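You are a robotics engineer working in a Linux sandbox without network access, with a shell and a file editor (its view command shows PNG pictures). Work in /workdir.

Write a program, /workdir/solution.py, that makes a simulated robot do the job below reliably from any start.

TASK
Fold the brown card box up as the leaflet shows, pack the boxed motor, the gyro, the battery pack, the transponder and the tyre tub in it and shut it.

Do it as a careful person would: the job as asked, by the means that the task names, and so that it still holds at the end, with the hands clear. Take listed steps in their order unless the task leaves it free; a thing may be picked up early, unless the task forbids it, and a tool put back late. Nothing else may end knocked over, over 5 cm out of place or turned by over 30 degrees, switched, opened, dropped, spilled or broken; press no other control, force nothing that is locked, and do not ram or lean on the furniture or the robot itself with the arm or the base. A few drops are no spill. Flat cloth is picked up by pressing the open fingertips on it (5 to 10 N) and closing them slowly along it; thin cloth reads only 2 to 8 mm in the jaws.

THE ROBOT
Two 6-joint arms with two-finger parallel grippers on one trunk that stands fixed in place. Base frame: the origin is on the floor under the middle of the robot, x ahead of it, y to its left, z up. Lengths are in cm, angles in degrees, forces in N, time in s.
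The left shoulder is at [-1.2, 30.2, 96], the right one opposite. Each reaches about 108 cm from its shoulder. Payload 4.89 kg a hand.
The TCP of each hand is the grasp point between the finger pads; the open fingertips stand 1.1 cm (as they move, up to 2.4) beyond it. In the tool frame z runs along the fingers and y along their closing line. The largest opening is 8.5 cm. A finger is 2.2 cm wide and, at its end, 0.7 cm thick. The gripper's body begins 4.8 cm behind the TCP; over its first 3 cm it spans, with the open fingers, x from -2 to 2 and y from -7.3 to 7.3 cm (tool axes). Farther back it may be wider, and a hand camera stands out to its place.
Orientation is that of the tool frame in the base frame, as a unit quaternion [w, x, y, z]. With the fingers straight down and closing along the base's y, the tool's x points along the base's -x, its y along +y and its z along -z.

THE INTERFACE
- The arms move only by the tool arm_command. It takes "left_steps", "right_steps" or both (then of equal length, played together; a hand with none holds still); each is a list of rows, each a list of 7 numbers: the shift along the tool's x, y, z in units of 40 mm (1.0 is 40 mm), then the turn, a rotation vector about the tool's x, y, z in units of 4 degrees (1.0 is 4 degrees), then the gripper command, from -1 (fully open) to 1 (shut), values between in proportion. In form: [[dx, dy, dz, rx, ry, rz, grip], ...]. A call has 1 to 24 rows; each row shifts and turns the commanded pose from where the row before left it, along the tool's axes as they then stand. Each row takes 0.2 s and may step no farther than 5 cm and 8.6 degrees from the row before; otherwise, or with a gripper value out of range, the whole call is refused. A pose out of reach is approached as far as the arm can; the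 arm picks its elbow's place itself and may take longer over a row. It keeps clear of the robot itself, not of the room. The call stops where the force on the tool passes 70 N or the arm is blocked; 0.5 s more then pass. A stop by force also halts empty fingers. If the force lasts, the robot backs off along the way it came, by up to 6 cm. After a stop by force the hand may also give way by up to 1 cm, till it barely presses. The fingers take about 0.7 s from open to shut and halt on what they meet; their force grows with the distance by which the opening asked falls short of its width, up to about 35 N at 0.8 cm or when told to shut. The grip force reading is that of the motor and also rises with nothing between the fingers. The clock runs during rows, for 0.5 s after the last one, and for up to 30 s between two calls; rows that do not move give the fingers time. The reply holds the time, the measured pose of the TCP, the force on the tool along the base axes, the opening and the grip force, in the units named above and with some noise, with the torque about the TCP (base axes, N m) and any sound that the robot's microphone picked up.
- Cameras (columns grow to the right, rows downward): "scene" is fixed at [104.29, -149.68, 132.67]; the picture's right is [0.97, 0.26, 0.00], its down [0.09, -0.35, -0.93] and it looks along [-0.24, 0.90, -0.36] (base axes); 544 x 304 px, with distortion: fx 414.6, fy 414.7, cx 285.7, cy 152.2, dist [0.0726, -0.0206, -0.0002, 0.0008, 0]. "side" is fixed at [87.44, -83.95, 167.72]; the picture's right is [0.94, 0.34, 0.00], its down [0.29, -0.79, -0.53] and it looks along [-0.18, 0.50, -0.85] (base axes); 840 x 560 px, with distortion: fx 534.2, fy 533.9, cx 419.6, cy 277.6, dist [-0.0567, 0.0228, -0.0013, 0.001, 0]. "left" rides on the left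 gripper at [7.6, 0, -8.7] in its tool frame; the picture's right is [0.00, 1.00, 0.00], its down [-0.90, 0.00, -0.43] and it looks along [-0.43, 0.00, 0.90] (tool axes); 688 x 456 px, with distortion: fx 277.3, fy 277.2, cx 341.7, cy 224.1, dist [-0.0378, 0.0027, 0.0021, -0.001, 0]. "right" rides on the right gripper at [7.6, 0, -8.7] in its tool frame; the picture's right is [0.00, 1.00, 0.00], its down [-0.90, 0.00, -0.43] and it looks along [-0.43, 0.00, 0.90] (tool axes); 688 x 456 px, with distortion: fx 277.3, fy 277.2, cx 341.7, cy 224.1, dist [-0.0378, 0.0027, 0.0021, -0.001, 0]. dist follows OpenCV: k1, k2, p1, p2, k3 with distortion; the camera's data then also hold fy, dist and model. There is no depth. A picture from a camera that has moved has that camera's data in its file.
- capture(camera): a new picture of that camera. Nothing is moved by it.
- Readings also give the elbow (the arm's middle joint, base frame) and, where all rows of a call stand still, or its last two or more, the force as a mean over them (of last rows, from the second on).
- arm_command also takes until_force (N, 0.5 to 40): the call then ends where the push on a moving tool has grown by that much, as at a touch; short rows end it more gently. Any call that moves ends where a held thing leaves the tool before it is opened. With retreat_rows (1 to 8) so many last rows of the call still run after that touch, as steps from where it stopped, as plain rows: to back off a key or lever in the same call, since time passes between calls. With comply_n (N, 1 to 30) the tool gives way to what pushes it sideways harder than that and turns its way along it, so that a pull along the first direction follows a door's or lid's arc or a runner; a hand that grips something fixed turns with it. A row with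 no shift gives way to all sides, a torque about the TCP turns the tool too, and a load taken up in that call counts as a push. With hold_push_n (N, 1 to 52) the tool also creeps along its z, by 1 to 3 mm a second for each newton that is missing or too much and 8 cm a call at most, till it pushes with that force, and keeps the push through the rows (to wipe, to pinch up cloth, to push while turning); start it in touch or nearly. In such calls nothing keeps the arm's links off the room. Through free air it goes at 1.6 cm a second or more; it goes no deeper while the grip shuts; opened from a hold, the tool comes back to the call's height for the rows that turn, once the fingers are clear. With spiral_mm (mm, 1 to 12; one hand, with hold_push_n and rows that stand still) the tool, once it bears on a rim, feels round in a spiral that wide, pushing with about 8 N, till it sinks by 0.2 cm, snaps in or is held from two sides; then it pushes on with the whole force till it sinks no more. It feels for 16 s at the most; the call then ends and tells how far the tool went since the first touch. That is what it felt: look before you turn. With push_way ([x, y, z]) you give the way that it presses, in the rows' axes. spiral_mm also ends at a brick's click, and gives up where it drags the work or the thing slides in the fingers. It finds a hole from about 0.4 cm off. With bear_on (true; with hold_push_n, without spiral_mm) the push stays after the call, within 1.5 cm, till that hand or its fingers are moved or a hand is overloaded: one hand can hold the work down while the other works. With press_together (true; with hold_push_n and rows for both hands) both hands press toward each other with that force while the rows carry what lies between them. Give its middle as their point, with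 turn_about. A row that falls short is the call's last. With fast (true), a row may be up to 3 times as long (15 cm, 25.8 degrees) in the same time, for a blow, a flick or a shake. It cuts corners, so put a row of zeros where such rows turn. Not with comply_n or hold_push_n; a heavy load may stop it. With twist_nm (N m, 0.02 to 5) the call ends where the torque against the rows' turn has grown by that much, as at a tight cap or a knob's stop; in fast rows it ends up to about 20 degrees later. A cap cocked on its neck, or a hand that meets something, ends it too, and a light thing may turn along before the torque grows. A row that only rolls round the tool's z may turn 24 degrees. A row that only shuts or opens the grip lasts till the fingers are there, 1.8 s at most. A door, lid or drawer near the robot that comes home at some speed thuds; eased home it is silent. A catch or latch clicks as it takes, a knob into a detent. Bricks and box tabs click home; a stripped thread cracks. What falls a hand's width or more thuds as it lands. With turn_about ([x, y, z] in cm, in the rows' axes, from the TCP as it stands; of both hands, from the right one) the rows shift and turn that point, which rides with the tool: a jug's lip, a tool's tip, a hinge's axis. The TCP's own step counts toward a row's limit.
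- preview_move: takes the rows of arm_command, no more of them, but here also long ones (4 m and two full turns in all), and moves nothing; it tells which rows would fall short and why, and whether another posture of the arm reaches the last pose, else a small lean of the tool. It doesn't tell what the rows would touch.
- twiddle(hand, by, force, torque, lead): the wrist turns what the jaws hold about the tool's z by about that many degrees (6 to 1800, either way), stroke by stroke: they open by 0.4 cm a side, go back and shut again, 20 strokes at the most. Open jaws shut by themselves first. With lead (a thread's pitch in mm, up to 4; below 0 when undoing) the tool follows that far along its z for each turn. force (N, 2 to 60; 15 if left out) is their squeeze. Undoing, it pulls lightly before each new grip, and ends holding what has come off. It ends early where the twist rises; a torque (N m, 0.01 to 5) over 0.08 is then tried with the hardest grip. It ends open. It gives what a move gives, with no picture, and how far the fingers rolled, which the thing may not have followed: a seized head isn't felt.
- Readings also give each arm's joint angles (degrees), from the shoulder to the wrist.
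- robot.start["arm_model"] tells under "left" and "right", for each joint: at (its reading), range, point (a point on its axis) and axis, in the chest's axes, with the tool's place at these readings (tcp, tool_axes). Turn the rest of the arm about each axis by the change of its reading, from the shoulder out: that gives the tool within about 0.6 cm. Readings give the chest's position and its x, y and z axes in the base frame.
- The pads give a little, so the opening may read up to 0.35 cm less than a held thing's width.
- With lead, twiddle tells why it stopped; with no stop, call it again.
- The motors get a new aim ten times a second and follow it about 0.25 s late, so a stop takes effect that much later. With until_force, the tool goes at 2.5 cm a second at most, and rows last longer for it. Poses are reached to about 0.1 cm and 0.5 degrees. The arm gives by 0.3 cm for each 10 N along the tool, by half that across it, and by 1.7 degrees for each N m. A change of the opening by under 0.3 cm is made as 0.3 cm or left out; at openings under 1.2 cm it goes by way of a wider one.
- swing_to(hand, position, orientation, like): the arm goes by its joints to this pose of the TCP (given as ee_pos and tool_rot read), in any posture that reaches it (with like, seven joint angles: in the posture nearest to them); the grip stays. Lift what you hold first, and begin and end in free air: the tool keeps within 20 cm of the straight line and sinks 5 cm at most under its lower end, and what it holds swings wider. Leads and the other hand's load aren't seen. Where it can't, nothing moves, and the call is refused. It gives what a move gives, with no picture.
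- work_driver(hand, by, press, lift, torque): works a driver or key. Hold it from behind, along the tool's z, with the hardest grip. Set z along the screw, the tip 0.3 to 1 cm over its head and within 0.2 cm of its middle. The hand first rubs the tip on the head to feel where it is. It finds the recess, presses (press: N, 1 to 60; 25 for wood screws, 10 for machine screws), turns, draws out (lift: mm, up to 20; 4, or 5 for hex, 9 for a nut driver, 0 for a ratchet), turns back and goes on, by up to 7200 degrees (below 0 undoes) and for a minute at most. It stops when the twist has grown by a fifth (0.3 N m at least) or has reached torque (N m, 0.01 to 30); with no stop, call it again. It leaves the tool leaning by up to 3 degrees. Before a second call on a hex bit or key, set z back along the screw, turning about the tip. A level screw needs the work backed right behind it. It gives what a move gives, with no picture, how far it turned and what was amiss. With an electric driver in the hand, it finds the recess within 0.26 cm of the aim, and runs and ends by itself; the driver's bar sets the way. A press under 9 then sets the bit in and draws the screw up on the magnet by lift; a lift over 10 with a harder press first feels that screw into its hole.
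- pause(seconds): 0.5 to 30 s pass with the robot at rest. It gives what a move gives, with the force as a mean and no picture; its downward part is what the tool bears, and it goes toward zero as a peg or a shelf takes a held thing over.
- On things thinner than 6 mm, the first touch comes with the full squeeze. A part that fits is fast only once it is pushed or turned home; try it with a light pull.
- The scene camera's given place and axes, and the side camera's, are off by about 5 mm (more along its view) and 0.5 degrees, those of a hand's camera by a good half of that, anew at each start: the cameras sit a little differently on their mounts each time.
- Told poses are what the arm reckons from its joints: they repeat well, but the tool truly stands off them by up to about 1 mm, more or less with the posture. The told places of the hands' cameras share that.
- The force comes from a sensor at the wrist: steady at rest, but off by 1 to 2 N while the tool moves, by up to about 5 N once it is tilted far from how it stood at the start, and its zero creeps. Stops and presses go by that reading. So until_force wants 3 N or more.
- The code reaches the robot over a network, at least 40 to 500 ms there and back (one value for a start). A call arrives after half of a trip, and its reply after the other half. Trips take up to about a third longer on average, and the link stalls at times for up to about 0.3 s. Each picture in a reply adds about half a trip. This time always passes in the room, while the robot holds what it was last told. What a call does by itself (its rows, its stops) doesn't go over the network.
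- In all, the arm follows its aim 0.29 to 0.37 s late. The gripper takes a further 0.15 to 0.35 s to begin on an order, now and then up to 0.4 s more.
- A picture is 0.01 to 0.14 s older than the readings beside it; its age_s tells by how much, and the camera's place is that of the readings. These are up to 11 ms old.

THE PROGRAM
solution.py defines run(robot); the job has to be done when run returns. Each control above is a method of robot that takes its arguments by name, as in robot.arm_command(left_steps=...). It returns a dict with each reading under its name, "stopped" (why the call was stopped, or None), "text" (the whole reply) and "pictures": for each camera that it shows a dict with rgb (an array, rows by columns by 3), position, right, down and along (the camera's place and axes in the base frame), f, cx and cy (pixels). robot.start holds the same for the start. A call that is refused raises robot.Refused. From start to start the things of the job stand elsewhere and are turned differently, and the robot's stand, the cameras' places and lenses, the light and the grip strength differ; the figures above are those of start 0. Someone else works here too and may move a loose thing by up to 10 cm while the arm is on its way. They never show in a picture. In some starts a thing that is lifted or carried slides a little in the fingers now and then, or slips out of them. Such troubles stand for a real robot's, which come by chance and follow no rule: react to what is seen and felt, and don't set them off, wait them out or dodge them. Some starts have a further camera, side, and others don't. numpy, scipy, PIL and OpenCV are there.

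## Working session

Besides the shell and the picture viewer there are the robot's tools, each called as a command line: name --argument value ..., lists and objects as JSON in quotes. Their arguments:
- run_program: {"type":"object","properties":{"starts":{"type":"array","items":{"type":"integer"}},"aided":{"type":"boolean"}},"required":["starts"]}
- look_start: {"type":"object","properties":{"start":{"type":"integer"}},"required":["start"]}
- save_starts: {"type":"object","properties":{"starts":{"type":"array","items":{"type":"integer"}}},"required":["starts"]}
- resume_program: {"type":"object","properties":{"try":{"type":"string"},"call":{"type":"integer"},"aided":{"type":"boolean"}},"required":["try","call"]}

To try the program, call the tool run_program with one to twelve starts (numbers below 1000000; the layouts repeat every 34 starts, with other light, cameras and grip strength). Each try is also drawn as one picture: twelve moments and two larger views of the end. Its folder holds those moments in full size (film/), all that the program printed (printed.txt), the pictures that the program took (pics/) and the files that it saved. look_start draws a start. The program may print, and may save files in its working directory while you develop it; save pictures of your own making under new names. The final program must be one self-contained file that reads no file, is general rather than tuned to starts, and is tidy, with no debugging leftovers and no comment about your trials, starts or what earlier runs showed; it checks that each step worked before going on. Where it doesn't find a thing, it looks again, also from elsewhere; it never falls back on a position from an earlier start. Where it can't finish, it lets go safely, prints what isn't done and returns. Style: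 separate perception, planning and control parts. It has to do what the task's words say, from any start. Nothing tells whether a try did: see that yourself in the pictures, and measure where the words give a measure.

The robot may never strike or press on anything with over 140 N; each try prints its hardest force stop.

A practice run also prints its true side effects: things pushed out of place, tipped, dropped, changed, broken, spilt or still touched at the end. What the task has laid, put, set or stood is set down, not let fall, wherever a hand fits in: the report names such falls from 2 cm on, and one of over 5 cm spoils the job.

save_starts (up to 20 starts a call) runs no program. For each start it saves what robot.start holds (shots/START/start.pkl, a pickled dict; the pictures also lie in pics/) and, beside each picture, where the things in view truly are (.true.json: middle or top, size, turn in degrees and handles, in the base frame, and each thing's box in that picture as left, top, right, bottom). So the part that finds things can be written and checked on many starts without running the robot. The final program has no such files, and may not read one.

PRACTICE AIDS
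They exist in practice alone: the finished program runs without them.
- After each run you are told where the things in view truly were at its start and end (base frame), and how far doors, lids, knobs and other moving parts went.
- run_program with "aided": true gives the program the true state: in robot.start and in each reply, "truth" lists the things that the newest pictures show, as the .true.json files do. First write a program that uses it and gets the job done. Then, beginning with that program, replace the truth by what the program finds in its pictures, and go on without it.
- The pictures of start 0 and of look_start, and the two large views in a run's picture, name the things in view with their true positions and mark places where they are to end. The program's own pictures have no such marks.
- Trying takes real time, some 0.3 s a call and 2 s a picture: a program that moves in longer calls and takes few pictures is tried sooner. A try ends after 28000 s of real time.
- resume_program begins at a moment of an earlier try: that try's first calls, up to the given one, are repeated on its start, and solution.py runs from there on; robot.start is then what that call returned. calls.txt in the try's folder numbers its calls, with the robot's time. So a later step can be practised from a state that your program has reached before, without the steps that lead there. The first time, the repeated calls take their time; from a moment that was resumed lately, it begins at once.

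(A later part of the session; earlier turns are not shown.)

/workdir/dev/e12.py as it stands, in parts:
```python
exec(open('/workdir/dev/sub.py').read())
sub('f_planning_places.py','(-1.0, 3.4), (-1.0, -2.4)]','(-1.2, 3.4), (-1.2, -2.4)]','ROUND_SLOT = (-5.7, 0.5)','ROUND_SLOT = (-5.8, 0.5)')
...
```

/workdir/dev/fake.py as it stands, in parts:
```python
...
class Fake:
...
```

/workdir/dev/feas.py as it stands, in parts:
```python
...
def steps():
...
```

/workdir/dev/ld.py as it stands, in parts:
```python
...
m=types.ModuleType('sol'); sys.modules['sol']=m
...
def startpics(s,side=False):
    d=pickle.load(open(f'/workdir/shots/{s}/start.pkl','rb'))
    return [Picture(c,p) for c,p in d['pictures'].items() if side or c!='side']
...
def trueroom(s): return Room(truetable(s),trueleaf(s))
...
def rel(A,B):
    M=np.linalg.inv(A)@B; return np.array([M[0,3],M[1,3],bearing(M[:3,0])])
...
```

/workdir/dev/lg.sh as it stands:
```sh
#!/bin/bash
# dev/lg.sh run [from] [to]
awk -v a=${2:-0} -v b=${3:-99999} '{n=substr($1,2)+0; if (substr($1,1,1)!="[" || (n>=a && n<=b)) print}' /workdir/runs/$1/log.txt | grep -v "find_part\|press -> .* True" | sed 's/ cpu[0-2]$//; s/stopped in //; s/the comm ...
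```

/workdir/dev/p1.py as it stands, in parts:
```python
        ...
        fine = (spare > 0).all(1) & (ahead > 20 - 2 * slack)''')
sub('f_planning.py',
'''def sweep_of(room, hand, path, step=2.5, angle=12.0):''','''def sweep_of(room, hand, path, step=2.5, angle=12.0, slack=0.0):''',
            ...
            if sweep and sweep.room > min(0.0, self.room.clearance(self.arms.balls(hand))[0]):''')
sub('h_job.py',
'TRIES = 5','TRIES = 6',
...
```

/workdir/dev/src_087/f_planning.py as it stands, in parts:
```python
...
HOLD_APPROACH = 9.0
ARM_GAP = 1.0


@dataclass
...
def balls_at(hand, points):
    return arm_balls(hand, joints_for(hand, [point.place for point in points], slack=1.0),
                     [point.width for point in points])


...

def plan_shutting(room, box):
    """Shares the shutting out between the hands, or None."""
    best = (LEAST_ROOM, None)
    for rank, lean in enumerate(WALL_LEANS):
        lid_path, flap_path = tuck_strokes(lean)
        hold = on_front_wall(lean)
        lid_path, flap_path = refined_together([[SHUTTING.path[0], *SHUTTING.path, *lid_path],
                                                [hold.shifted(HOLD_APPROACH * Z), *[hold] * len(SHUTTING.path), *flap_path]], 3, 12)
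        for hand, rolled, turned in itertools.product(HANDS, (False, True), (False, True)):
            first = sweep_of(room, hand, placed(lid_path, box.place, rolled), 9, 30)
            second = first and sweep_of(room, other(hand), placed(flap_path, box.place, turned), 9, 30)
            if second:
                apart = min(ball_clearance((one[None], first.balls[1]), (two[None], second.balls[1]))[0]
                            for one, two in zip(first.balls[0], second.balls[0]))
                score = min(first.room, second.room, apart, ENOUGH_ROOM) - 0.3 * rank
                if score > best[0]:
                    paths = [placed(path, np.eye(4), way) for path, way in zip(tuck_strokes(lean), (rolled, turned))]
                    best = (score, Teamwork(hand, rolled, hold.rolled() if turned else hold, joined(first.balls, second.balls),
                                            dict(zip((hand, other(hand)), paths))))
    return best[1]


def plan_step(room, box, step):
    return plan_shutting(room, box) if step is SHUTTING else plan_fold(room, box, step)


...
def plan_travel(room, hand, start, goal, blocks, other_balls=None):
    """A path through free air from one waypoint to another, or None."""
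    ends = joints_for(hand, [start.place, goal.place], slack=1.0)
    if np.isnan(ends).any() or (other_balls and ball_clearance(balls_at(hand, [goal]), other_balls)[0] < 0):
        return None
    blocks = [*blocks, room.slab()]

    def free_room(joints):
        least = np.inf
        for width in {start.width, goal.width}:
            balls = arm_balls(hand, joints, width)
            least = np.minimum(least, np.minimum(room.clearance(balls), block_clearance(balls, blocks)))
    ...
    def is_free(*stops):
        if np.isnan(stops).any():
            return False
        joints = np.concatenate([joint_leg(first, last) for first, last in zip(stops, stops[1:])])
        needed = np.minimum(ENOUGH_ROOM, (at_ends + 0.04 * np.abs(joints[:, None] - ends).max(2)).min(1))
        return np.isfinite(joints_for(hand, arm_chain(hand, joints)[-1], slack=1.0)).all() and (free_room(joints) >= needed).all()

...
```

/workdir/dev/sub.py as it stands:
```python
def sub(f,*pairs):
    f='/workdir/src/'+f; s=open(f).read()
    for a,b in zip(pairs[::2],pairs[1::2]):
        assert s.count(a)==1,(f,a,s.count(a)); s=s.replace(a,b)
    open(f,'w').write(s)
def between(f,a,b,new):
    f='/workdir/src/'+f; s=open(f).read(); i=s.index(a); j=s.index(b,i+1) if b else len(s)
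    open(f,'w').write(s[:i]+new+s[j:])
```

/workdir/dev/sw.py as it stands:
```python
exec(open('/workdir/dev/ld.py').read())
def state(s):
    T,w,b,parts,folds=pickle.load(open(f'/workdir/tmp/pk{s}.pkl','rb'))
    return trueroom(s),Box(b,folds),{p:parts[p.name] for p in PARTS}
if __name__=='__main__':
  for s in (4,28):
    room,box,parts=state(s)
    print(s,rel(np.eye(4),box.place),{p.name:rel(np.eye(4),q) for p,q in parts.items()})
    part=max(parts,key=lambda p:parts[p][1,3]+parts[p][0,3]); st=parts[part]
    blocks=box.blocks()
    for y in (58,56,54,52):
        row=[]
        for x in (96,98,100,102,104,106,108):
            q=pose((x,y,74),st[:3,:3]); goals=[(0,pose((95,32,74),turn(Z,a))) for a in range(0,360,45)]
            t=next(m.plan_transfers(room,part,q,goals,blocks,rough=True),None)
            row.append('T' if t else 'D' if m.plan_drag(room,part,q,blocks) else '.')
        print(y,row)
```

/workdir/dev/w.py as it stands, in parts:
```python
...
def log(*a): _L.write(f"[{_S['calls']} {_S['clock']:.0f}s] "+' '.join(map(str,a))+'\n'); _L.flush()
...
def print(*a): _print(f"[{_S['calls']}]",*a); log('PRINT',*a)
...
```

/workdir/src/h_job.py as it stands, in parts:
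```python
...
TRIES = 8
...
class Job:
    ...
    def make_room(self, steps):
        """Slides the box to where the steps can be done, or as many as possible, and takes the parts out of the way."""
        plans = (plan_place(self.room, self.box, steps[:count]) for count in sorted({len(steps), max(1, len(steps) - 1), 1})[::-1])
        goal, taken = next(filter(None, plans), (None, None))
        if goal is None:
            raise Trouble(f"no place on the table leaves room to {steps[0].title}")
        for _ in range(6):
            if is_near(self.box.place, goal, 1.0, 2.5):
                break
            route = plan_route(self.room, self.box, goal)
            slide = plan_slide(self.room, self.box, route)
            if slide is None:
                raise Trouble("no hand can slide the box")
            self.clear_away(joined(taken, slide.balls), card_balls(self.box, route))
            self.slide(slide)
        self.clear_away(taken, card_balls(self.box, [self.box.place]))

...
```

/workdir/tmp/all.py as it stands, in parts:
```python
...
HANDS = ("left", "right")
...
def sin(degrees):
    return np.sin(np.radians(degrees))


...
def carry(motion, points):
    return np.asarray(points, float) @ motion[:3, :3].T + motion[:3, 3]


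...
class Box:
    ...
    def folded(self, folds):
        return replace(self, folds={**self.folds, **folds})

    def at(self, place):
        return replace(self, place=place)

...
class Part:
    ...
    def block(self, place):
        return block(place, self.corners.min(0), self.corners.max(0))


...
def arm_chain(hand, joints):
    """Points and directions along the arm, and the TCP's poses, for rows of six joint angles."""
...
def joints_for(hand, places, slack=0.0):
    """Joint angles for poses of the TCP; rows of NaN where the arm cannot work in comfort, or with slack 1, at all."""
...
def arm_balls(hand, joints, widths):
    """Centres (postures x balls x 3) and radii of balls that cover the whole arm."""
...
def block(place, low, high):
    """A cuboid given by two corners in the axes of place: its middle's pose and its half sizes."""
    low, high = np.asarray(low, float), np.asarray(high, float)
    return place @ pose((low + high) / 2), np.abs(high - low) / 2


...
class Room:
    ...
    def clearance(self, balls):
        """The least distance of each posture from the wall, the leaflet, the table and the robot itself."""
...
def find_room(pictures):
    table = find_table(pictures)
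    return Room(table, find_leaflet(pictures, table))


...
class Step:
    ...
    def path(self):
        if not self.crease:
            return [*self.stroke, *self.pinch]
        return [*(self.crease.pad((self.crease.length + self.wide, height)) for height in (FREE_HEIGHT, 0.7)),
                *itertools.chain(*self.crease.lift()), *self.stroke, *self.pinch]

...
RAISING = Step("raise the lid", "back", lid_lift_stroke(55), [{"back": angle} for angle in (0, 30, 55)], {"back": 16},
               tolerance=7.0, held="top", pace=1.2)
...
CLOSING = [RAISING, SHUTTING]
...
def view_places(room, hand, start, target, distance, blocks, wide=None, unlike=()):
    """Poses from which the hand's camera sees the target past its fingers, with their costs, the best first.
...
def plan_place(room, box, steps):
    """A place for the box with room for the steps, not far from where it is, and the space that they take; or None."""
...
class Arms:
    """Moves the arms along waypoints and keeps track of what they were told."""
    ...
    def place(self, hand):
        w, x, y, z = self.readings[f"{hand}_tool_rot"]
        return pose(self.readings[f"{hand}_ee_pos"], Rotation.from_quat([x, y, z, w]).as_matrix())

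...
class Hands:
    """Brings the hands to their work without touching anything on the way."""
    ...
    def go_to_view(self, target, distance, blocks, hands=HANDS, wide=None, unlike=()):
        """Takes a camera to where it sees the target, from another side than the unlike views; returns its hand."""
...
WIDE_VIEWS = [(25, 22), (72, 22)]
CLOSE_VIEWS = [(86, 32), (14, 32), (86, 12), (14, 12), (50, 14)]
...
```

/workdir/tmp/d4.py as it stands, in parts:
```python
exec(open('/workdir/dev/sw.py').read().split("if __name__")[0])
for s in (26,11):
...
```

```bash
cd /workdir; cat > tmp/d6.py <<'EOF'
exec(open('/workdir/dev/ld.py').read())
for s in (26,60,28,62):
    d=pickle.load(open(f'/workdir/shots/{s}/start.pkl','rb'))
    room=find_room(startpics(s)); tr=trueroom(s)
    print(s,d['left_ee_pos'],d['left_joint angles'],d['right_ee_pos'],d['right_joint angles'],list(d['pictures']))
    print('   table err',rel(tr.table,room.table),'leaflet err',rel(tr.leaflet,room.leaflet))
    for h in HANDS:
        a=d[h+'_joint angles']; print('  ',h,room.clearance(arm_balls(h,np.array([[*a[:2],*a[3:]]]),8.5)),tr.clearance(arm_balls(h,np.array([[*a[:2],*a[3:]]]),8.5)))
EOF
python tmp/d6.py; cut -c1-100 runs/091_start60/calls.txt | head
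```

```text
26 [35.15, 54.02, 101.18] [-47.5, -27.7, 0.0, 129.8, 102.1, 90.0, -47.6] [47.26, 4.01, 100.17] [35.6, 17.9, 0.0, 90.0, 107.8, 89.9, 35.3] ['scene', 'right', 'left', 'side']
   table err [0.35 0.38 0.25] leaflet err [-1.9   0.49  0.25]
   left [8.68] [8.23]
   right [10.] [10.]
60 [35.94, 47.98, 98.57] [-37.4, -28.6, 0.0, 134.2, 105.6, 90.0, -37.4] [55.96, 2.52, 104.13] [30.1, 23.4, 0.0, 76.4, 99.9, 89.9, 30.2] ['scene', 'right', 'left', 'side']
   table err [-0.16 -0.36  0.03] leaflet err [0.15 0.21 0.03]
   left [10.] [10.]
   right [10.] [10.]
28 [48.22, 47.9, 105.93] [-26.3, -10.8, 0.0, 112.0, 101.2, 90.0, -26.3] [56.01, 2.61, 100.6] [30.2, 24.6, 0.0, 79.9, 104.6, 90.0, 30.2] ['scene', 'right', 'left', 'side']
   table err [ 1.09  0.48 -0.14] leaflet err [ 0.87  0.45 -0.14]
   left [3.6] [3.15]
   right [10.] [10.]
62 [35.04, 43.76, 100.73] [-30.9, -32.3, 0.0, 132.6, 100.2, 90.1, -30.9] [56.06, -1.45, 102.76] [27.0, 20.4, 0.0, 82.7, 103.2, 90.0, 27.0] ['scene', 'right', 'left', 'side']
   table err [0.4  0.77 0.05] leaflet err [0.87 1.51 2.05]
   left [9.38] [8.61]
   right [10.] [10.]
1 5.2 s arm_command
2 5.3 s capture
3 10.9 s arm_command
4 11.0 s capture
5 14.8 s arm_command
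6 14.9 s capture
7 18.6 s arm_command
8 18.7 s capture
9 23.2 s arm_command
10 23.3 s capture
```

```bash
cd /workdir; cat > tmp/d7.py <<'EOF'
src=open('/workdir/dev/fake.py').read().split("def fake_run")[0]; exec(src)
s=60
f=Fake(s); arms=Arms(f); room=find_room(startpics(s)); H=Hands(arms,room); table=room.table
blocks=[block(room.table,(0,0,0),(100,50,3))]
tt=m.plan_travel
def pt(room,hand,start,goal,blocks,ob=None):
    r=tt(room,hand,start,goal,blocks,ob); print('     travel',hand,goal.place[:3,3],bool(ob),bool(r)); return r
m.plan_travel=pt
rp=m.rest_places
def rp2(*a):
    r=rp(*a); print('     rest',a[1],len(r)); return r
m.rest_places=rp2
for spot,d,w in [(q,52,table[:3,0]) for q in WIDE_VIEWS]+[(q,36,None) for q in CLOSE_VIEWS]:
    t=carry(table,(*spot,0))
    print(spot,{h:len(view_places(room,h,arms.aim[h],t,d,blocks,w)) for h in HANDS})
    print('  ->',H.go_to_view(t,d,blocks,wide=w))
EOF
python tmp/d7.py
```

```text
(25, 22) {'left': 197, 'right': 170}
     travel left [ 44.83  35.94 115.96] True False
     travel left [ 44.83  35.94 115.96] False False
     travel left [ 44.83  47.36 115.96] True False
     travel left [ 44.83  47.36 115.96] False False
     travel left [ 44.83  36.31 116.01] True False
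     travel left [ 44.83  36.31 116.01] False False
     travel left [ 44.83  46.99 116.01] True False
     travel left [ 44.83  46.99 116.01] False False
     rest left 6
     travel left [ 41.03  53.97 129.41] True False
     travel left [ 35.92  56.89 117.12] True False
     travel left [ 36.99  58.16 125.13] True False
     travel left [ 39.32  52.54 125.13] True False
     travel left [ 36.21  57.23 106.89] True False
     travel left [ 21.23  11.79 106.89] True False
     rest left 6
     travel left [ 39.32  52.54 125.13] True False
     travel left [ 41.03  53.97 129.41] True False
     travel left [ 36.21  57.23 106.89] True False
     travel left [ 35.92  56.89 117.12] True False
     travel left [ 43.84  56.33 112.84] True False
     travel left [ 36.99  58.16 125.13] True False
     rest left 6
     travel left [ 43.84  56.33 112.84] True False
     travel left [ 39.32  52.54 125.13] True False
     travel left [ 36.21  57.23 106.89] True False
     travel left [ 41.03  53.97 129.41] True False
     travel left [ 35.92  56.89 117.12] True False
     travel left [ 42.58  47.7  129.41] True False
     rest left 6
     travel left [ 42.58  47.7  129.41] True False
     travel left [ 39.32  52.54 125.13] True False
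     travel left [ 43.84  56.33 112.84] True False
     travel left [ 56.77  37.4  114.29] True False
     travel left [ 36.21  57.23 106.89] True False
     travel left [ 40.65  46.59 125.13] True False
  -> None
(72, 22) {'left': 111, 'right': 65}
     travel left [ 86.4   45.52 115.82] True False
     travel left [ 86.4   45.52 115.82] False False
     travel left [ 86.4   37.84 115.82] True False
     travel left [ 86.4   37.84 115.82] False False
     travel left [ 82.42  41.44 115.29] True False
     travel left [ 82.42  41.44 115.29] False False
     travel left [ 82.42  41.91 115.29] True False
     travel left [ 82.42  41.91 115.29] False False
     travel right [ 81.34  18.4  107.78] True True
  -> right
(86, 32) {'left': 48, 'right': 0}
     travel left [99.1  45.97 99.07] True False
     travel left [99.1  45.97 99.07] False False
     travel left [96.27 46.78 98.32] True False
     travel left [96.27 46.78 98.32] False False
     travel left [97.22 43.5  97.78] True False
     travel left [97.22 43.5  97.78] False False
     travel left [97.27 49.13 99.04] True False
     travel left [97.27 49.13 99.04] False False
  -> None
(14, 32) {'left': 110, 'right': 145}
     travel left [39.53 51.64 99.96] True False
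     travel left [39.53 51.64 99.96] False False
     travel left [38.77 48.79 99.96] True False
     travel left [38.77 48.79 99.96] False False
     travel left [39.53 44.92 99.07] True False
     travel left [39.53 44.92 99.07] False False
     travel left [42.84 45.83 98.32] True False
     travel left [42.84 45.83 98.32] False False
     rest left 6
     travel left [ 46.46  42.52 112.84] True False
     travel left [ 40.92  40.5  125.13] True False
     travel left [ 39.21  45.76 117.12] True False
     travel left [ 42.32  34.85 129.41] True False
     travel left [ 40.53  28.65 129.41] True False
     travel left [ 55.2   28.65 114.29] True False
     rest left 6
     travel left [ 45.76  49.54 112.84] True False
     travel left [ 56.8   46.28 114.29] True False
     travel left [ 40.65  46.59 125.13] True False
     travel left [ 56.77  37.4  114.29] True False
     travel left [ 42.58  47.7  129.41] True False
     travel left [ 43.01  41.26 129.41] True False
     rest left 6
     travel left [ 40.13  34.46 125.13] True False
     travel left [ 45.94  35.49 112.84] True False
     travel left [ 40.53  28.65 129.41] True False
     travel left [ 37.68  22.86 129.41] True False
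     travel left [ 52.13  20.31 114.29] True False
     travel left [ 38.3   28.65 125.13] True False
     rest left 6
     travel left [ 56.8   46.28 114.29] True False
     travel left [ 39.32  52.54 125.13] True False
     travel left [ 42.58  47.7  129.41] True False
     travel left [ 41.03  53.97 129.41] True False
     travel left [ 36.99  58.16 125.13] True False
     travel left [ 43.84  56.33 112.84] True False
  -> None
(86, 12) {'left': 88, 'right': 16}
     travel left [99.11 37.4  99.07] True False
     travel left [99.11 37.4  99.07] False False
     travel left [97.16 30.1  99.07] True False
     travel left [97.16 30.1  99.07] False False
     travel left [97.16 33.27 99.07] True False
     travel left [97.16 33.27 99.07] False False
     travel left [96.28 36.59 98.32] True False
     travel left [96.28 36.59 98.32] False False
     travel right [89.94 17.4  89.8 ] True True
  -> right
(14, 12) {'left': 235, 'right': 277}
     travel left [39.55 31.64 99.96] True False
     travel left [39.55 31.64 99.96] False False
     travel left [38.78 34.5  99.96] True False
     travel left [38.78 34.5  99.96] False False
     travel left [38.78 28.79 99.96] True False
     travel left [38.78 28.79 99.96] False False
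     rest left 6
     travel left [ 56.77  37.4  114.29] True False
     travel left [ 46.46  42.52 112.84] True False
     travel left [ 56.8   46.28 114.29] True False
     travel left [ 39.6   45.98 106.89] True False
     travel left [ 40.92  40.5  125.13] True False
     travel left [ 43.01  41.26 129.41] True False
     rest left 6
     travel left [ 56.77  37.4  114.29] True False
     travel left [ 46.46  42.52 112.84] True False
     travel left [ 56.8   46.28 114.29] True False
     travel left [ 39.6   45.98 106.89] True False
     travel left [ 40.92  40.5  125.13] True False
     travel left [ 43.01  41.26 129.41] True False
     travel left [36.69 26.7  99.96] True False
     travel left [36.69 26.7  99.96] False False
     rest left 6
     travel left [ 42.32  34.85 129.41] True False
     travel left [ 39.6   45.98 106.89] True False
     travel left [ 46.46  42.52 112.84] True False
     travel left [ 45.94  35.49 112.84] True False
     travel left [ 40.92  40.5  125.13] True False
     travel left [ 40.53  28.65 129.41] True False
     rest left 6
     travel left [ 56.8   46.28 114.29] True False
     travel left [ 45.76  49.54 112.84] True False
     travel left [ 15.76   9.6  106.89] True False
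     travel left [ 39.21  45.76 117.12] True False
     travel left [ 39.6   45.98 106.89] True False
     travel left [ 55.28  55.04 114.29] True False
  -> None
(50, 14) {'left': 250, 'right': 146}
     travel left [75.54 33.66 99.96] True False
     travel left [75.54 33.66 99.96] False False
     travel left [74.78 36.52 99.96] True False
     travel left [74.78 36.52 99.96] False False
     travel left [74.78 30.81 99.96] True False
     travel left [74.78 30.81 99.96] False False
     travel left [72.69 28.72 99.96] True False
     travel left [72.69 28.72 99.96] False False
     travel right [64.01 24.64 98.32] True True
  -> right
```

save_starts --starts '[400,401,402,403,404,405,406,407,408,409,410,411,412,413,414,415,416,417,418,419]'

```text
shots/400: start.pkl, pics/000_scene.true.json, pics/000_right.true.json, pics/000_left.true.json, pics/000_side.true.json
shots/401: start.pkl, pics/000_scene.true.json, pics/000_right.true.json, pics/000_left.true.json, pics/000_side.true.json
shots/402: start.pkl, pics/000_scene.true.json, pics/000_right.true.json, pics/000_left.true.json, pics/000_side.true.json
shots/403: start.pkl, pics/000_scene.true.json, pics/000_right.true.json, pics/000_left.true.json, pics/000_side.true.json
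shots/404: start.pkl, pics/000_scene.true.json, pics/000_right.true.json, pics/000_left.true.json, pics/000_side.true.json
shots/405: start.pkl, pics/000_scene.true.json, pics/000_right.true.json, pics/000_left.true.json, pics/000_side.true.json
shots/406: start.pkl, pics/000_scene.true.json, pics/000_right.true.json, pics/000_left.true.json, pics/000_side.true.json
shots/407: start.pkl, pics/000_scene.true.json, pics/000_right.true.json, pics/000_left.true.json, pics/000_side.true.json
shots/408: start.pkl, pics/000_scene.true.json, pics/000_right.true.json, pics/000_left.true.json, pics/000_side.true.json
shots/409: start.pkl, pics/000_scene.true.json, pics/000_right.true.json, pics/000_left.true.json, pics/000_side.true.json
shots/410: start.pkl, pics/000_scene.true.json, pics/000_right.true.json, pics/000_left.true.json, pics/000_side.true.json
shots/411: start.pkl, pics/000_scene.true.json, pics/000_right.true.json, pics/000_left.true.json, pics/000_side.true.json
shots/412: start.pkl, pics/000_scene.true.json, pics/000_right.true.json, pics/000_left.true.json, pics/000_side.true.json
shots/413: start.pkl, pics/000_scene.true.json, pics/000_right.true.json, pics/000_left.true.json, pics/000_side.true.json
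shots/414: start.pkl, pics/000_scene.true.json, pics/000_right.true.json, pics/000_left.true.json, pics/000_side.true.json
shots/415: start.pkl, pics/000_scene.true.json, pics/000_right.true.json, pics/000_left.true.json, pics/000_side.true.json
shots/416: start.pkl, pics/000_scene.true.json, pics/000_right.true.json, pics/000_left.true.json, pics/000_side.true.json
shots/417: start.pkl, pics/000_scene.true.json, pics/000_right.true.json, pics/000_left.true.json, pics/000_side.true.json
shots/418: start.pkl, pics/000_scene.true.json, pics/000_right.true.json, pics/000_left.true.json, pics/000_side.true.json
shots/419: start.pkl, pics/000_scene.true.json, pics/000_right.true.json, pics/000_left.true.json, pics/000_side.true.json
```

save_starts --starts '[420,421,422,423,424,425,426,427,428,429,430,431,432,433,434,436,446,453,468,470]'

```text
shots/420: start.pkl, pics/000_scene.true.json, pics/000_right.true.json, pics/000_left.true.json, pics/000_side.true.json
shots/421: start.pkl, pics/000_scene.true.json, pics/000_right.true.json, pics/000_left.true.json, pics/000_side.true.json
shots/422: start.pkl, pics/000_scene.true.json, pics/000_right.true.json, pics/000_left.true.json, pics/000_side.true.json
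shots/423: start.pkl, pics/000_scene.true.json, pics/000_right.true.json, pics/000_left.true.json, pics/000_side.true.json
shots/424: start.pkl, pics/000_scene.true.json, pics/000_right.true.json, pics/000_left.true.json, pics/000_side.true.json
shots/425: start.pkl, pics/000_scene.true.json, pics/000_right.true.json, pics/000_left.true.json, pics/000_side.true.json
shots/426: start.pkl, pics/000_scene.true.json, pics/000_right.true.json, pics/000_left.true.json, pics/000_side.true.json
shots/427: start.pkl, pics/000_scene.true.json, pics/000_right.true.json, pics/000_left.true.json, pics/000_side.true.json
shots/428: start.pkl, pics/000_scene.true.json, pics/000_right.true.json, pics/000_left.true.json, pics/000_side.true.json
shots/429: start.pkl, pics/000_scene.true.json, pics/000_right.true.json, pics/000_left.true.json, pics/000_side.true.json
shots/430: start.pkl, pics/000_scene.true.json, pics/000_right.true.json, pics/000_left.true.json, pics/000_side.true.json
shots/431: start.pkl, pics/000_scene.true.json, pics/000_right.true.json, pics/000_left.true.json, pics/000_side.true.json
shots/432: start.pkl, pics/000_scene.true.json, pics/000_right.true.json, pics/000_left.true.json, pics/000_side.true.json
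shots/433: start.pkl, pics/000_scene.true.json, pics/000_right.true.json, pics/000_left.true.json, pics/000_side.true.json
shots/434: start.pkl, pics/000_scene.true.json, pics/000_right.true.json, pics/000_left.true.json, pics/000_side.true.json
shots/436: start.pkl, pics/000_scene.true.json, pics/000_right.true.json, pics/000_left.true.json, pics/000_side.true.json
shots/446: start.pkl, pics/000_scene.true.json, pics/000_right.true.json, pics/000_left.true.json, pics/000_side.true.json
shots/453: start.pkl, pics/000_scene.true.json, pics/000_right.true.json, pics/000_left.true.json, pics/000_side.true.json
shots/468: start.pkl, pics/000_scene.true.json, pics/000_right.true.json, pics/000_left.true.json, pics/000_side.true.json
shots/470: start.pkl, pics/000_scene.true.json, pics/000_right.true.json, pics/000_left.true.json, pics/000_side.true.json
```

save_starts --starts '[480,487,502,504,514,521,536,538,548,555,570,572,477,479,485,492,499,511,513,519]'

```text
shots/480: start.pkl, pics/000_scene.true.json, pics/000_right.true.json, pics/000_left.true.json, pics/000_side.true.json
shots/487: start.pkl, pics/000_scene.true.json, pics/000_right.true.json, pics/000_left.true.json, pics/000_side.true.json
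shots/502: start.pkl, pics/000_scene.true.json, pics/000_right.true.json, pics/000_left.true.json, pics/000_side.true.json
shots/504: start.pkl, pics/000_scene.true.json, pics/000_right.true.json, pics/000_left.true.json, pics/000_side.true.json
shots/514: start.pkl, pics/000_scene.true.json, pics/000_right.true.json, pics/000_left.true.json, pics/000_side.true.json
shots/521: start.pkl, pics/000_scene.true.json, pics/000_right.true.json, pics/000_left.true.json, pics/000_side.true.json
shots/536: start.pkl, pics/000_scene.true.json, pics/000_right.true.json, pics/000_left.true.json, pics/000_side.true.json
shots/538: start.pkl, pics/000_scene.true.json, pics/000_right.true.json, pics/000_left.true.json, pics/000_side.true.json
shots/548: start.pkl, pics/000_scene.true.json, pics/000_right.true.json, pics/000_left.true.json, pics/000_side.true.json
shots/555: start.pkl, pics/000_scene.true.json, pics/000_right.true.json, pics/000_left.true.json, pics/000_side.true.json
shots/570: start.pkl, pics/000_scene.true.json, pics/000_right.true.json, pics/000_left.true.json, pics/000_side.true.json
shots/572: start.pkl, pics/000_scene.true.json, pics/000_right.true.json, pics/000_left.true.json, pics/000_side.true.json
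shots/477: start.pkl, pics/000_scene.true.json, pics/000_right.true.json, pics/000_left.true.json, pics/000_side.true.json
shots/479: start.pkl, pics/000_scene.true.json, pics/000_right.true.json, pics/000_left.true.json, pics/000_side.true.json
shots/485: start.pkl, pics/000_scene.true.json, pics/000_right.true.json, pics/000_left.true.json, pics/000_side.true.json
shots/492: start.pkl, pics/000_scene.true.json, pics/000_right.true.json, pics/000_left.true.json, pics/000_side.true.json
shots/499: start.pkl, pics/000_scene.true.json, pics/000_right.true.json, pics/000_left.true.json, pics/000_side.true.json
shots/511: start.pkl, pics/000_scene.true.json, pics/000_right.true.json, pics/000_left.true.json, pics/000_side.true.json
shots/513: start.pkl, pics/000_scene.true.json, pics/000_right.true.json, pics/000_left.true.json, pics/000_side.true.json
shots/519: start.pkl, pics/000_scene.true.json, pics/000_right.true.json, pics/000_left.true.json, pics/000_side.true.json
```

```bash
cd /workdir; cat > tmp/d6.py <<'EOF'
exec(open('/workdir/dev/ld.py').read())
S=sorted(int(os.path.basename(p)) for p in glob.glob('/workdir/shots/*'))
A=[]
for s in S:
    d=pickle.load(open(f'/workdir/shots/{s}/start.pkl','rb')); tr=trueroom(s%34)
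    room=find_room(startpics(s)); e=rel(tr.table,room.table); l=rel(tr.leaflet,room.leaflet)
    out=[]
    if np.abs(e).max()>1.5 or abs(l[0])>3 or abs(l[1])>2 or abs(l[2])>4: out.append(f'table {e} leaflet {l}')
    for h in HANDS:
        a=d[h+'_joint angles']; q=np.array([[*a[:2],*a[3:]]]); ahead=42.5*sin(a[1])+39.2*sin(a[1]+a[3]); c=tr.clearance(arm_balls(h,q,8.5))[0]
        A.append([*q[0],ahead,c])
        if ahead<20 or c<2.5 or np.isnan(joints_for(h,arm_chain(h,q)[-1])).any(): out.append(f'{h} {q[0]} ahead {ahead:.1f} room {c:.1f}')
    if out: print(s,s%34,*out,flush=True)
print(len(S),np.min(A,0),np.max(A,0))
EOF
time python tmp/d6.py
```

```text
4 4 table [ 7.96 -0.04 -0.06] leaflet [1.2  0.82 0.94]
12 12 table [-0.28 -0.12  0.02] leaflet [-3.38  0.42 -1.98]
20 20 table [-4.47 -1.39 -0.97] leaflet [-3.2   0.96  1.03] left [ 22.6  29.8  75.  104.8  90.   22.6] ahead 59.0 room 2.2
25 25 table [-0.23  4.82 -0.2 ] leaflet [-0.36  0.4  -0.2 ] left [ 19.7  27.1  80.4 107.4  90.   19.8] ahead 56.7 room 0.4
26 26 left [-47.5 -27.7 129.8 102.1  90.  -47.6] ahead 18.6 room 8.2
60 26 left [-37.4 -28.6 134.2 105.6  90.  -37.4] ahead 17.4 room 10.0
62 28 left [-30.9 -32.3 132.6 100.2  90.1 -30.9] ahead 15.9 room 8.6
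400 26 table [13.85 -0.27  0.13] leaflet [-0.23  0.32  0.13]
402 28 table [22.54  0.03  0.03] leaflet [0.42 0.45 0.03]
403 29 table [ 2.77 -0.34  0.33] leaflet [0.53 0.78 0.33]
419 11 left [-27.1  -1.6 111.2 109.6  90.  -27.1] ahead 35.7 room 0.4
420 12 table [-0.23  0.93 -0.43] leaflet [0.86 2.42 0.57]
421 13 table [ 1.56  0.46 -0.07] leaflet [ 2.91  2.6  -0.07]
426 18 table [-2.58 -0.87  0.01] leaflet [-1.28  0.04  2.01]
428 20 table [-0.35 -0.66  0.33] leaflet [0.27 2.29 7.33] left [ 22.3  30.   76.7 106.6  90.   22.2] ahead 58.8 room 2.0
434 26 table [13.9  -0.33  0.23] leaflet [ 1.54  1.74 -3.77] left [-35.4  -2.  104.4 102.4  90.  -35.3] ahead 36.8 room 0.5
436 28 table [-2.52  0.49  0.13] leaflet [-0.5   0.41 -0.87]
446 4 table [ 4.53  0.21 -0.35] leaflet [ 0.85  0.13 -0.35]
453 11 table [ 3.64 -0.23 -0.22] leaflet [ 0.95  0.31 -0.22] left [-26.3  -2.5 112.  109.5  90.  -26.4] ahead 35.1 room 1.1
468 26 table [ 4.11 -0.68 -0.19] leaflet [ 1.13  0.36 -0.19]
470 28 table [-1.81  0.23  0.39] leaflet [2.04 2.   1.39]
480 4 table [ 2.65 -0.   -0.26] leaflet [-0.06  0.53 -0.26]
487 11 table [ 4.28 -0.38 -0.25] leaflet [ 0.54 -0.08 -0.25] left [-32.9 -13.4 118.4 105.   90.  -32.9] ahead 28.0 room 1.6
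502 26 table [-2.41 -0.2   0.47] leaflet [-0.09  1.14  3.47]
504 28 left [-34.3 -11.8 118.4 106.7  90.  -34.2] ahead 28.9 room 0.6
514 4 table [-3.23 -0.65  0.12] leaflet [-3.62  2.6  -0.88]
519 9 table [-0.15 -1.62  0.11] leaflet [0.28 0.33 1.11]
521 11 table [-2.02 -0.39  0.35] leaflet [-0.14  0.42 -0.65] left [-30.5 -11.1 112.3 101.1  90.  -30.5] ahead 30.3 room 1.4
538 28 table [ 2.36  0.28 -0.1 ] leaflet [ 1.12  0.59 -0.1 ]
555 11 table [-3.19  0.05  0.01] leaflet [-0.1   0.57  0.01]
570 26 left [-37.9 -36.8 136.2  99.3  90.  -37.8] ahead 13.2 room 10.0
572 28 table [ 5.63 -0.2  -0.15] leaflet [ 0.52  0.78 -0.15]
96 [-47.5  -36.8   70.9   94.7   89.6  -47.6   13.22   0.39] [ 38.8   30.3  136.2  115.4   90.1   38.8   59.68  10.  ]
real	1m8.462s
user	1m20.723s
sys	0m11.985s
```

```bash
cd /workdir; cat > dev/_e.py <<'EOF'
exec(open('/workdir/dev/sub.py').read())
sub('f_planning.py','''    return arm_balls(hand, joints_for(hand, [point.place for point in points], slack=1.0),
                     [point.width for point in points])''','''    return arm_balls(hand, joints_for(hand, [point.place for point in points], SLACKS[-1]), [point.width for point in points])''',
'''    """A path through free air from one waypoint to another, or None."""
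    ends = joints_for(hand, [start.place, goal.place], slack=1.0)
''','''    """A path through free air from one waypoint to another, or None; the arm may start out folded more tightly than usual."""
    slack = next((slack for slack in SLACKS if np.isfinite(joints_for(hand, [start.place], slack)).all()), 1.0)
    ends = joints_for(hand, [start.place, goal.place], slack)
''','''arm_chain(hand, joints)[-1], slack=1.0)).all()''','''arm_chain(hand, joints)[-1], slack)).all()''',
'''ARM_GAP = 1.0
''','''ARM_GAP = 1.0
SLACKS = (1.0, 2.0, 4.0, 7.0)
''')
sub('h_job.py','''        """Slides the box to where the steps can be done, or as many as possible, and takes the parts out of the way."""
        plans = (plan_place(self.room, self.box, steps[:count]) for count in sorted({len(steps), max(1, len(steps) - 1), 1})[::-1])
''','''        """Slides the box to where the steps can be done, or as many as possible, and takes the parts out of the way."""
        counts = sorted({len(steps), max(1, len(steps) - 1), 1})[::-1] if self.attempt < TRIES // 2 else [1]
        plans = (plan_place(self.room, self.box, steps[:count]) for count in counts)
''')
EOF
python dev/_e.py; for s in 60 570; do sed "s/^s=60/s=$s/; s/f=Fake(s)/trueroom=lambda s,_t=trueroom:_t(s%34); f=Fake(s)/" tmp/d7.py > tmp/d7b.py; python tmp/d7b.py 2>&1| grep -v "travel\|rest" | tr '\n' ' '; echo; done; grep -n "joints_for(hand, \[point.place for point in fine\]\|balls_at" src/*.py | wc -l; W=200 dev/lg.sh 091_start38 | grep -B3 -A3 "out of reach" | head -30;  W=200 dev/lg.sh 091_start79 | grep -B3 -A3 "out of reach" | head; W=200 dev/lg.sh 091_start38 | grep -A6 "plan_sweeping\|draw_near" | head -20
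```

```text
(25, 22) {'left': 197, 'right': 170}   -> left (72, 22) {'left': 111, 'right': 65}   -> left (86, 32) {'left': 48, 'right': 0}   -> left (14, 32) {'left': 110, 'right': 145}   -> left (86, 12) {'left': 88, 'right': 16}   -> left (14, 12) {'left': 235, 'right': 277}   -> left (50, 14) {'left': 250, 'right': 146}   -> left 
(25, 22) {'left': 196, 'right': 167}   -> left (72, 22) {'left': 116, 'right': 63}   -> left (86, 32) {'left': 51, 'right': 0}   -> left (14, 32) {'left': 109, 'right': 140}   -> left (86, 12) {'left': 89, 'right': 16}   -> left (14, 12) {'left': 228, 'right': 274}   -> left (50, 14) {'left': 253, 'right': 144}   -> left 
6
[545 1590s] check_place -> left boxerr [-0.18 -0.18] 0.4
[552 1610s] check_place -> right boxerr [-0.18 -0.18] 0.4
[554 1614s] take_up -> right rolled False hold [ 0.   -8.13  7.86] lean 15
[557 1627s] TXT right hand out of reach, approached as far as the arm can: row 1 (row 1: the arm would meet the other arm; short by 1.2 cm and 0.0 degrees) [-4.0, 38.7, 0.0, 85.0, 109.2, 86.2, -166.2]
[557 1627s] PRINT Mishap: a pose was out of reach.
[563 1646s] fold_state -> {back: 12} n1 truth {lid flap: 50, right lid wing: 96, left lid wing: 96, back wall: 12, right back ear: 92, left back ear: 94, right side: 90, wall top: 86}
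[563 1646s] fold_state -> {back: 12} n1 truth {lid flap: 50, right lid wing: 96, left lid wing: 96, back wall: 12, right back ear: 92, left back ear: 94, right side: 90, wall top: 86}
[563 1646s] check_fold -> boxerr [-0.17 -0.19] 0.5
[477 1301s] check_place -> left boxerr [ 0.03 -0.01] 0.5
[483 1313s] check_place -> right boxerr [ 0.03 -0.01] 0.5
[485 1316s] take_up -> right rolled False hold [ 0.   -8.13  7.86] lean 15
[488 1329s] TXT right hand out of reach, approached as far as the arm can: row 1 (row 1: the arm would meet the other arm; short by 1.0 cm and 0.0 degrees) [-4.4, 39.1, 0.0, 84.0, 108.3, 85.8, -165.7]
[488 1329s] PRINT Mishap: a pose was out of reach.
[494 1347s] fold_state -> {back: 12} n1 truth {lid flap: 50, left lid wing: 97, right lid wing: 95, back wall: 12, right back ear: 92, left back ear: 92, right side: 90, wall top: 85}
[494 1347s] fold_state -> {back: 12} n1 truth {lid flap: 50, left lid wing: 97, right lid wing: 95, back wall: 12, right back ear: 92, left back ear: 92, right side: 90, wall top: 85}
[494 1347s] check_fold -> boxerr [-0.09 -0.19] -0.3
[387 1128s] plan_sweeping -> (left, np.float64(2.7734954771890807))
[387 1128s] slide left from (41.3,9.6,103)
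[390 1146s] check_place -> left boxerr [ 0.26 -0.12] 0.8
[392 1152s] grip -> left 0.0 got 0.96
[417 1216s] grip -> left 3.0 got 3.04
[420 1221s] slide -> (41.2,9.9,104)boxerr [ 0.01 -0.19] 0.7
[424 1230s] survey -> boxerr [-0.19 -0.3 ] 0.2 at (41.0,10.0,104) boxed motor err [-0.08  0.09] -0; gyro err [ 0.51 -0.16] -2; transponder err [0.21 0.01] -1; tyre tub err [ 0.25 -0.09] 62; battery pa
--
[484 1398s] draw_near ======== battery pack (78.6,39.8,100)
[496 1432s] draw_near -> True (75.1,36.4,103) battery pack err [ 0.26 -0.11] -5 cpu5
[499 1448s] carry_out ======== battery pack left lean 56 h13.0 (75.1,36.4,103) > (59.0,21.0,103) {}
[503 1458s] grip -> left 0.0 got 2.59
[504 1462s] STOP row 15 (left hand): the held thing left the tool; {left: ([1., 0., 0.])}
[505 1464s] carry_out TROUBLE the part slipped out of the fingers
[505 1464s] PRINT Mishap: the part slipped out of the fingers.
[511 1484s] survey -> boxerr [-0.18 -0.18] 0.4 at (41.8,13.4,109) tyre tub err [ 0.25 -0.09] 62; battery pack err [ 0.53 -0.1 ] 0 cpu7
```

```bash
cd /workdir; grep -h "short by" runs/09*/log.txt runs/08*/log.txt runs/07[5-9]*/log.txt | cut -c1-300; W=200 dev/lg.sh 091_start79 486 530 | cut -c1-200; cat > tmp/d8.py <<'EOF'
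exec(open('/workdir/dev/ld.py').read())
import re
for f in sorted(glob.glob('/workdir/runs/0[789]*/log.txt')):
    for l in open(f):
        if 'other arm' in l and 'short' in l:
            J=re.findall(r'\[([-\d., ]+)\]',l)[-2:]
            try: L,R=[eval(j) for j in J]
            except Exception: continue
            bl=arm_balls('left',np.array([[*L[:2],*L[3:]]]),0.);br=arm_balls('right',np.array([[*R[:2],*R[3:]]]),4.)
            D=np.linalg.norm(bl[0][0][:,None]-br[0][0][None],axis=-1)-bl[1][:,None]-br[1][None]
            i,j=np.unravel_index(D.argmin(),D.shape); print(f[14:26],l[:12],round(D.min(),2),i,j,bl[0][0][i],br[0][0][j])
EOF
python tmp/d8.py
```

```text
[557 1627s] TXT right hand out of reach, approached as far as the arm can: row 1 (row 1: the arm would meet the other arm; short by 1.2 cm and 0.0 degrees) [-4.0, 38.7, 0.0, 85.0, 109.2, 86.2, -166.2] [55.2, 29.4, 0.0, 90.9, 130.7, 97.8, -54.0]
[488 1329s] TXT right hand out of reach, approached as far as the arm can: row 1 (row 1: the arm would meet the other arm; short by 1.0 cm and 0.0 degrees) [-4.4, 39.1, 0.0, 84.0, 108.3, 85.8, -165.7] [54.6, 29.4, 0.0, 90.8, 130.8, 97.5, -55.4]
[517 1347s] TXT right hand out of reach, approached as far as the arm can: row 10 (row 10: the arm would meet the robot's body; short by 2.4 cm and 3.0 degrees) [0.0, -20.1, 0.0, 90.2, 70.1, 89.8, 0.0] [70.9, -15.3, 0.0, 95.6, 84.2, 116.4, 31.5]
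[319 858s] TXT right hand out of reach, approached as far as the arm can: row 6 (row 6: the arm would meet the other arm; short by 1.8 cm and 4.0 degrees) [59.8, 51.3, 0.0, 59.1, 121.3, 126.2, -64.5] [6.1, -0.1, 0.0, 99.6, 95.5, 94.5, -24.4]
[362 944s] TXT right hand out of reach, approached as far as the arm can: row 3 (row 3: the arm would meet the robot's body; short by 1.4 cm and 2.0 degrees) [14.9, 13.9, 0.0, 93.0, 98.8, 98.1, -44.4] [39.6, -8.2, 0.0, 126.4, 34.5, 108.7, 5.9]
[409 1055s] TXT right hand out of reach, approached as far as the arm can: row 3 (row 3: the arm would meet the robot's body; short by 0.8 cm and 1.0 degrees) [14.7, 14.0, 0.0, 92.7, 98.3, 98.0, -44.5] [40.0, -7.9, 0.0, 126.2, 36.1, 108.5, 5.2]
[456 1167s] TXT right hand out of reach, approached as far as the arm can: row 3 (row 3: the arm would meet the robot's body; short by 0.6 cm and 1.0 degrees) [14.8, 13.8, 0.0, 93.0, 98.6, 98.1, -44.6] [40.3, -8.0, 0.0, 126.1, 35.5, 108.2, 5.7]
[488 1329s] TXT right hand out of reach, approached as far as the arm can: row 1 (row 1: the arm would meet the other arm; short by 1.0 cm and 0.0 degrees) [-4.4, 39.1, 0.0, 84.0, 108.3, 85.8, -165.7]
[488 1329s] PRINT Mishap: a pose was out of reach.
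[494 1347s] fold_state -> {back: 12} n1 truth {lid flap: 50, left lid wing: 97, right lid wing: 95, back wall: 12, right back ear: 92, left back ear: 92, right side: 90, wall top: 85}
[494 1347s] fold_state -> {back: 12} n1 truth {lid flap: 50, left lid wing: 97, right lid wing: 95, back wall: 12, right back ear: 92, left back ear: 92, right side: 90, wall top: 85}
[494 1347s] check_fold -> boxerr [-0.09 -0.19] -0.3
[494 1347s] take_up ======== shut the box
[499 1366s] check_place -> left boxerr [-0.09 -0.19] -0.3
[505 1379s] check_place -> right boxerr [-0.09 -0.19] -0.3
[507 1382s] take_up -> right rolled False hold [ 0.   -8.53  7.71] lean 25
[522 1446s] fold_state -> {back: 87, lid: 90, flap: 89} n1 truth {lid: 94, right lid wing: 95, right back ear: 90, right side: 90, back wall: 88, wall top: 89, right front ear: 90, lid flap: 85, inner
[522 1446s] fold_state -> {back: 87, lid: 92, flap: 89} n1 truth {lid: 94, right lid wing: 95, right back ear: 90, right side: 90, back wall: 88, wall top: 89, right front ear: 90, lid flap: 85, inner
[524 1452s] fold_state -> {back: 88, lid: 94, flap: 84} n2 truth {left lid wing: 96, left side: 90, left back ear: 90, left front ear: 90, lid: 94, wall top: 89, lid flap: 85, back wall: 88, inner wal
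[524 1452s] fold_state -> {back: 87, lid: 92, flap: 89} n2 truth {left lid wing: 96, left side: 90, left back ear: 90, left front ear: 90, lid: 94, wall top: 89, lid flap: 85, back wall: 88, inner wal
[524 1452s] check_fold -> boxerr [-0.02 -0.11] -0.1 cpu5
[527 1461s] extra views {lid: 94, right lid wing: 95, wall top: 89, right side: 90, right back ear: 90, right front ear: 90, back wall: 88, lid flap: 85, inner wall: 91}
[527 1461s] PRINT The box is folded, packed and shut.
[527 1461s] END cpu 106.949626503
070_start23/ [319 859s] T 1.53 19 0 [ 45.95 -24.48 103.21] [ 50.07 -23.67 105.88]
070_start23/ [352 940s] T 1.47 19 0 [ 46.21 -24.37 103.16] [ 50.19 -23.59 105.95]
077_start23/ [319 858s] T 1.52 19 0 [ 45.95 -24.48 103.21] [ 50.04 -23.6  105.88]
091_start38/ [557 1627s]  2.02 36 16 [ 28.17  29.72 122.53] [ 31.06  18.36 118.75]
091_start79/ [488 1329s]  2.24 35 16 [ 34.16  25.41 128.98] [ 31.72  18.09 118.84]
```

```bash
cd /workdir; cat > tmp/d9.py <<'EOF'
exec(open('/workdir/dev/sw.py').read().split("if __name__")[0])
import inspect
src=open('/workdir/src/f_planning.py').read(); a=src.index('def plan_shutting'); b=src.index('def plan_step(')
for g in (0,1.0,1.6):
    exec(src[a:b].replace('second.room, apart,',f'second.room, apart - {g},').replace('best = (score,','global LAST; LAST=(round(first.room,1),round(second.room,1),round(apart,1),lean); best = (score,'),m.__dict__)
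    out=[]
    for s in (4,11,26,28,0,1,3,9,16,23):
        room,box,parts=state(s); t=time.time()
        r=m.plan_place(room,box,CLOSING)
        if r: m.plan_shutting(room,box.at(r[0]).folded(RAISING.result))
        out.append(f"{s}:{rel(room.table,r[0]).round() if r else None} {[float(x) for x in m.LAST] if r else ''}")
    print(g,*out,sep='\n   ',flush=True)
EOF
time python tmp/d9.py
```

```text
0
   4:[ 52.  14. 119.] [4.7, 3.1, 4.6, 25.0]
   11:[ 52.  13. 119.] [4.7, 3.1, 4.6, 25.0]
   26:[ 42.  15. 123.] [2.7, 2.3, 4.6, 25.0]
   28:[ 42.  13. 110.] [3.7, 5.5, 4.6, 25.0]
   0:[51. 14. 91.] [6.9, 10.0, 4.6, 25.0]
   1:[ 49.   9. 101.] [5.9, 10.0, 4.6, 25.0]
   3:[ 50.   8. 100.] [6.4, 10.0, 4.6, 25.0]
   9:[ 49.   9. 102.] [5.6, 10.0, 4.6, 25.0]
   16:[49. 10. 81.] [6.9, 10.0, 4.6, 25.0]
   23:[ 50.  12. 100.] [6.2, 10.0, 4.6, 25.0]
1.0
   4:[ 52.  14. 119.] [4.7, 3.1, 4.6, 25.0]
   11:[ 52.  13. 119.] [4.7, 3.1, 4.6, 25.0]
   26:[ 42.  15. 123.] [2.7, 2.3, 4.6, 25.0]
   28:[ 42.  13. 110.] [3.7, 5.5, 4.6, 25.0]
   0:[51. 14. 91.] [6.9, 10.0, 4.6, 25.0]
   1:[ 49.   9. 101.] [5.9, 10.0, 4.6, 25.0]
   3:[ 50.   8. 100.] [6.4, 10.0, 4.6, 25.0]
   9:[ 49.   9. 102.] [5.6, 10.0, 4.6, 25.0]
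   16:[49. 10. 81.] [6.9, 10.0, 4.6, 25.0]
   23:[ 50.  12. 100.] [6.2, 10.0, 4.6, 25.0]
1.6
   4:[ 52.  14. 119.] [4.7, 3.1, 4.6, 25.0]
   11:[ 52.  13. 119.] [4.7, 3.1, 4.6, 25.0]
   26:[ 42.  15. 123.] [2.7, 2.3, 4.6, 25.0]
   28:[ 42.  13. 110.] [3.7, 5.5, 4.6, 25.0]
   0:[51. 14. 91.] [6.9, 10.0, 4.6, 25.0]
   1:[ 49.   9. 101.] [5.9, 10.0, 4.6, 25.0]
   3:[ 50.   8. 100.] [6.4, 10.0, 4.6, 25.0]
   9:[ 49.   9. 102.] [5.6, 10.0, 4.6, 25.0]
   16:[49. 10. 81.] [6.9, 10.0, 4.6, 25.0]
   23:[ 50.  12. 100.] [6.2, 10.0, 4.6, 25.0]
real	3m28.838s
user	3m4.535s
sys	0m23.828s
```

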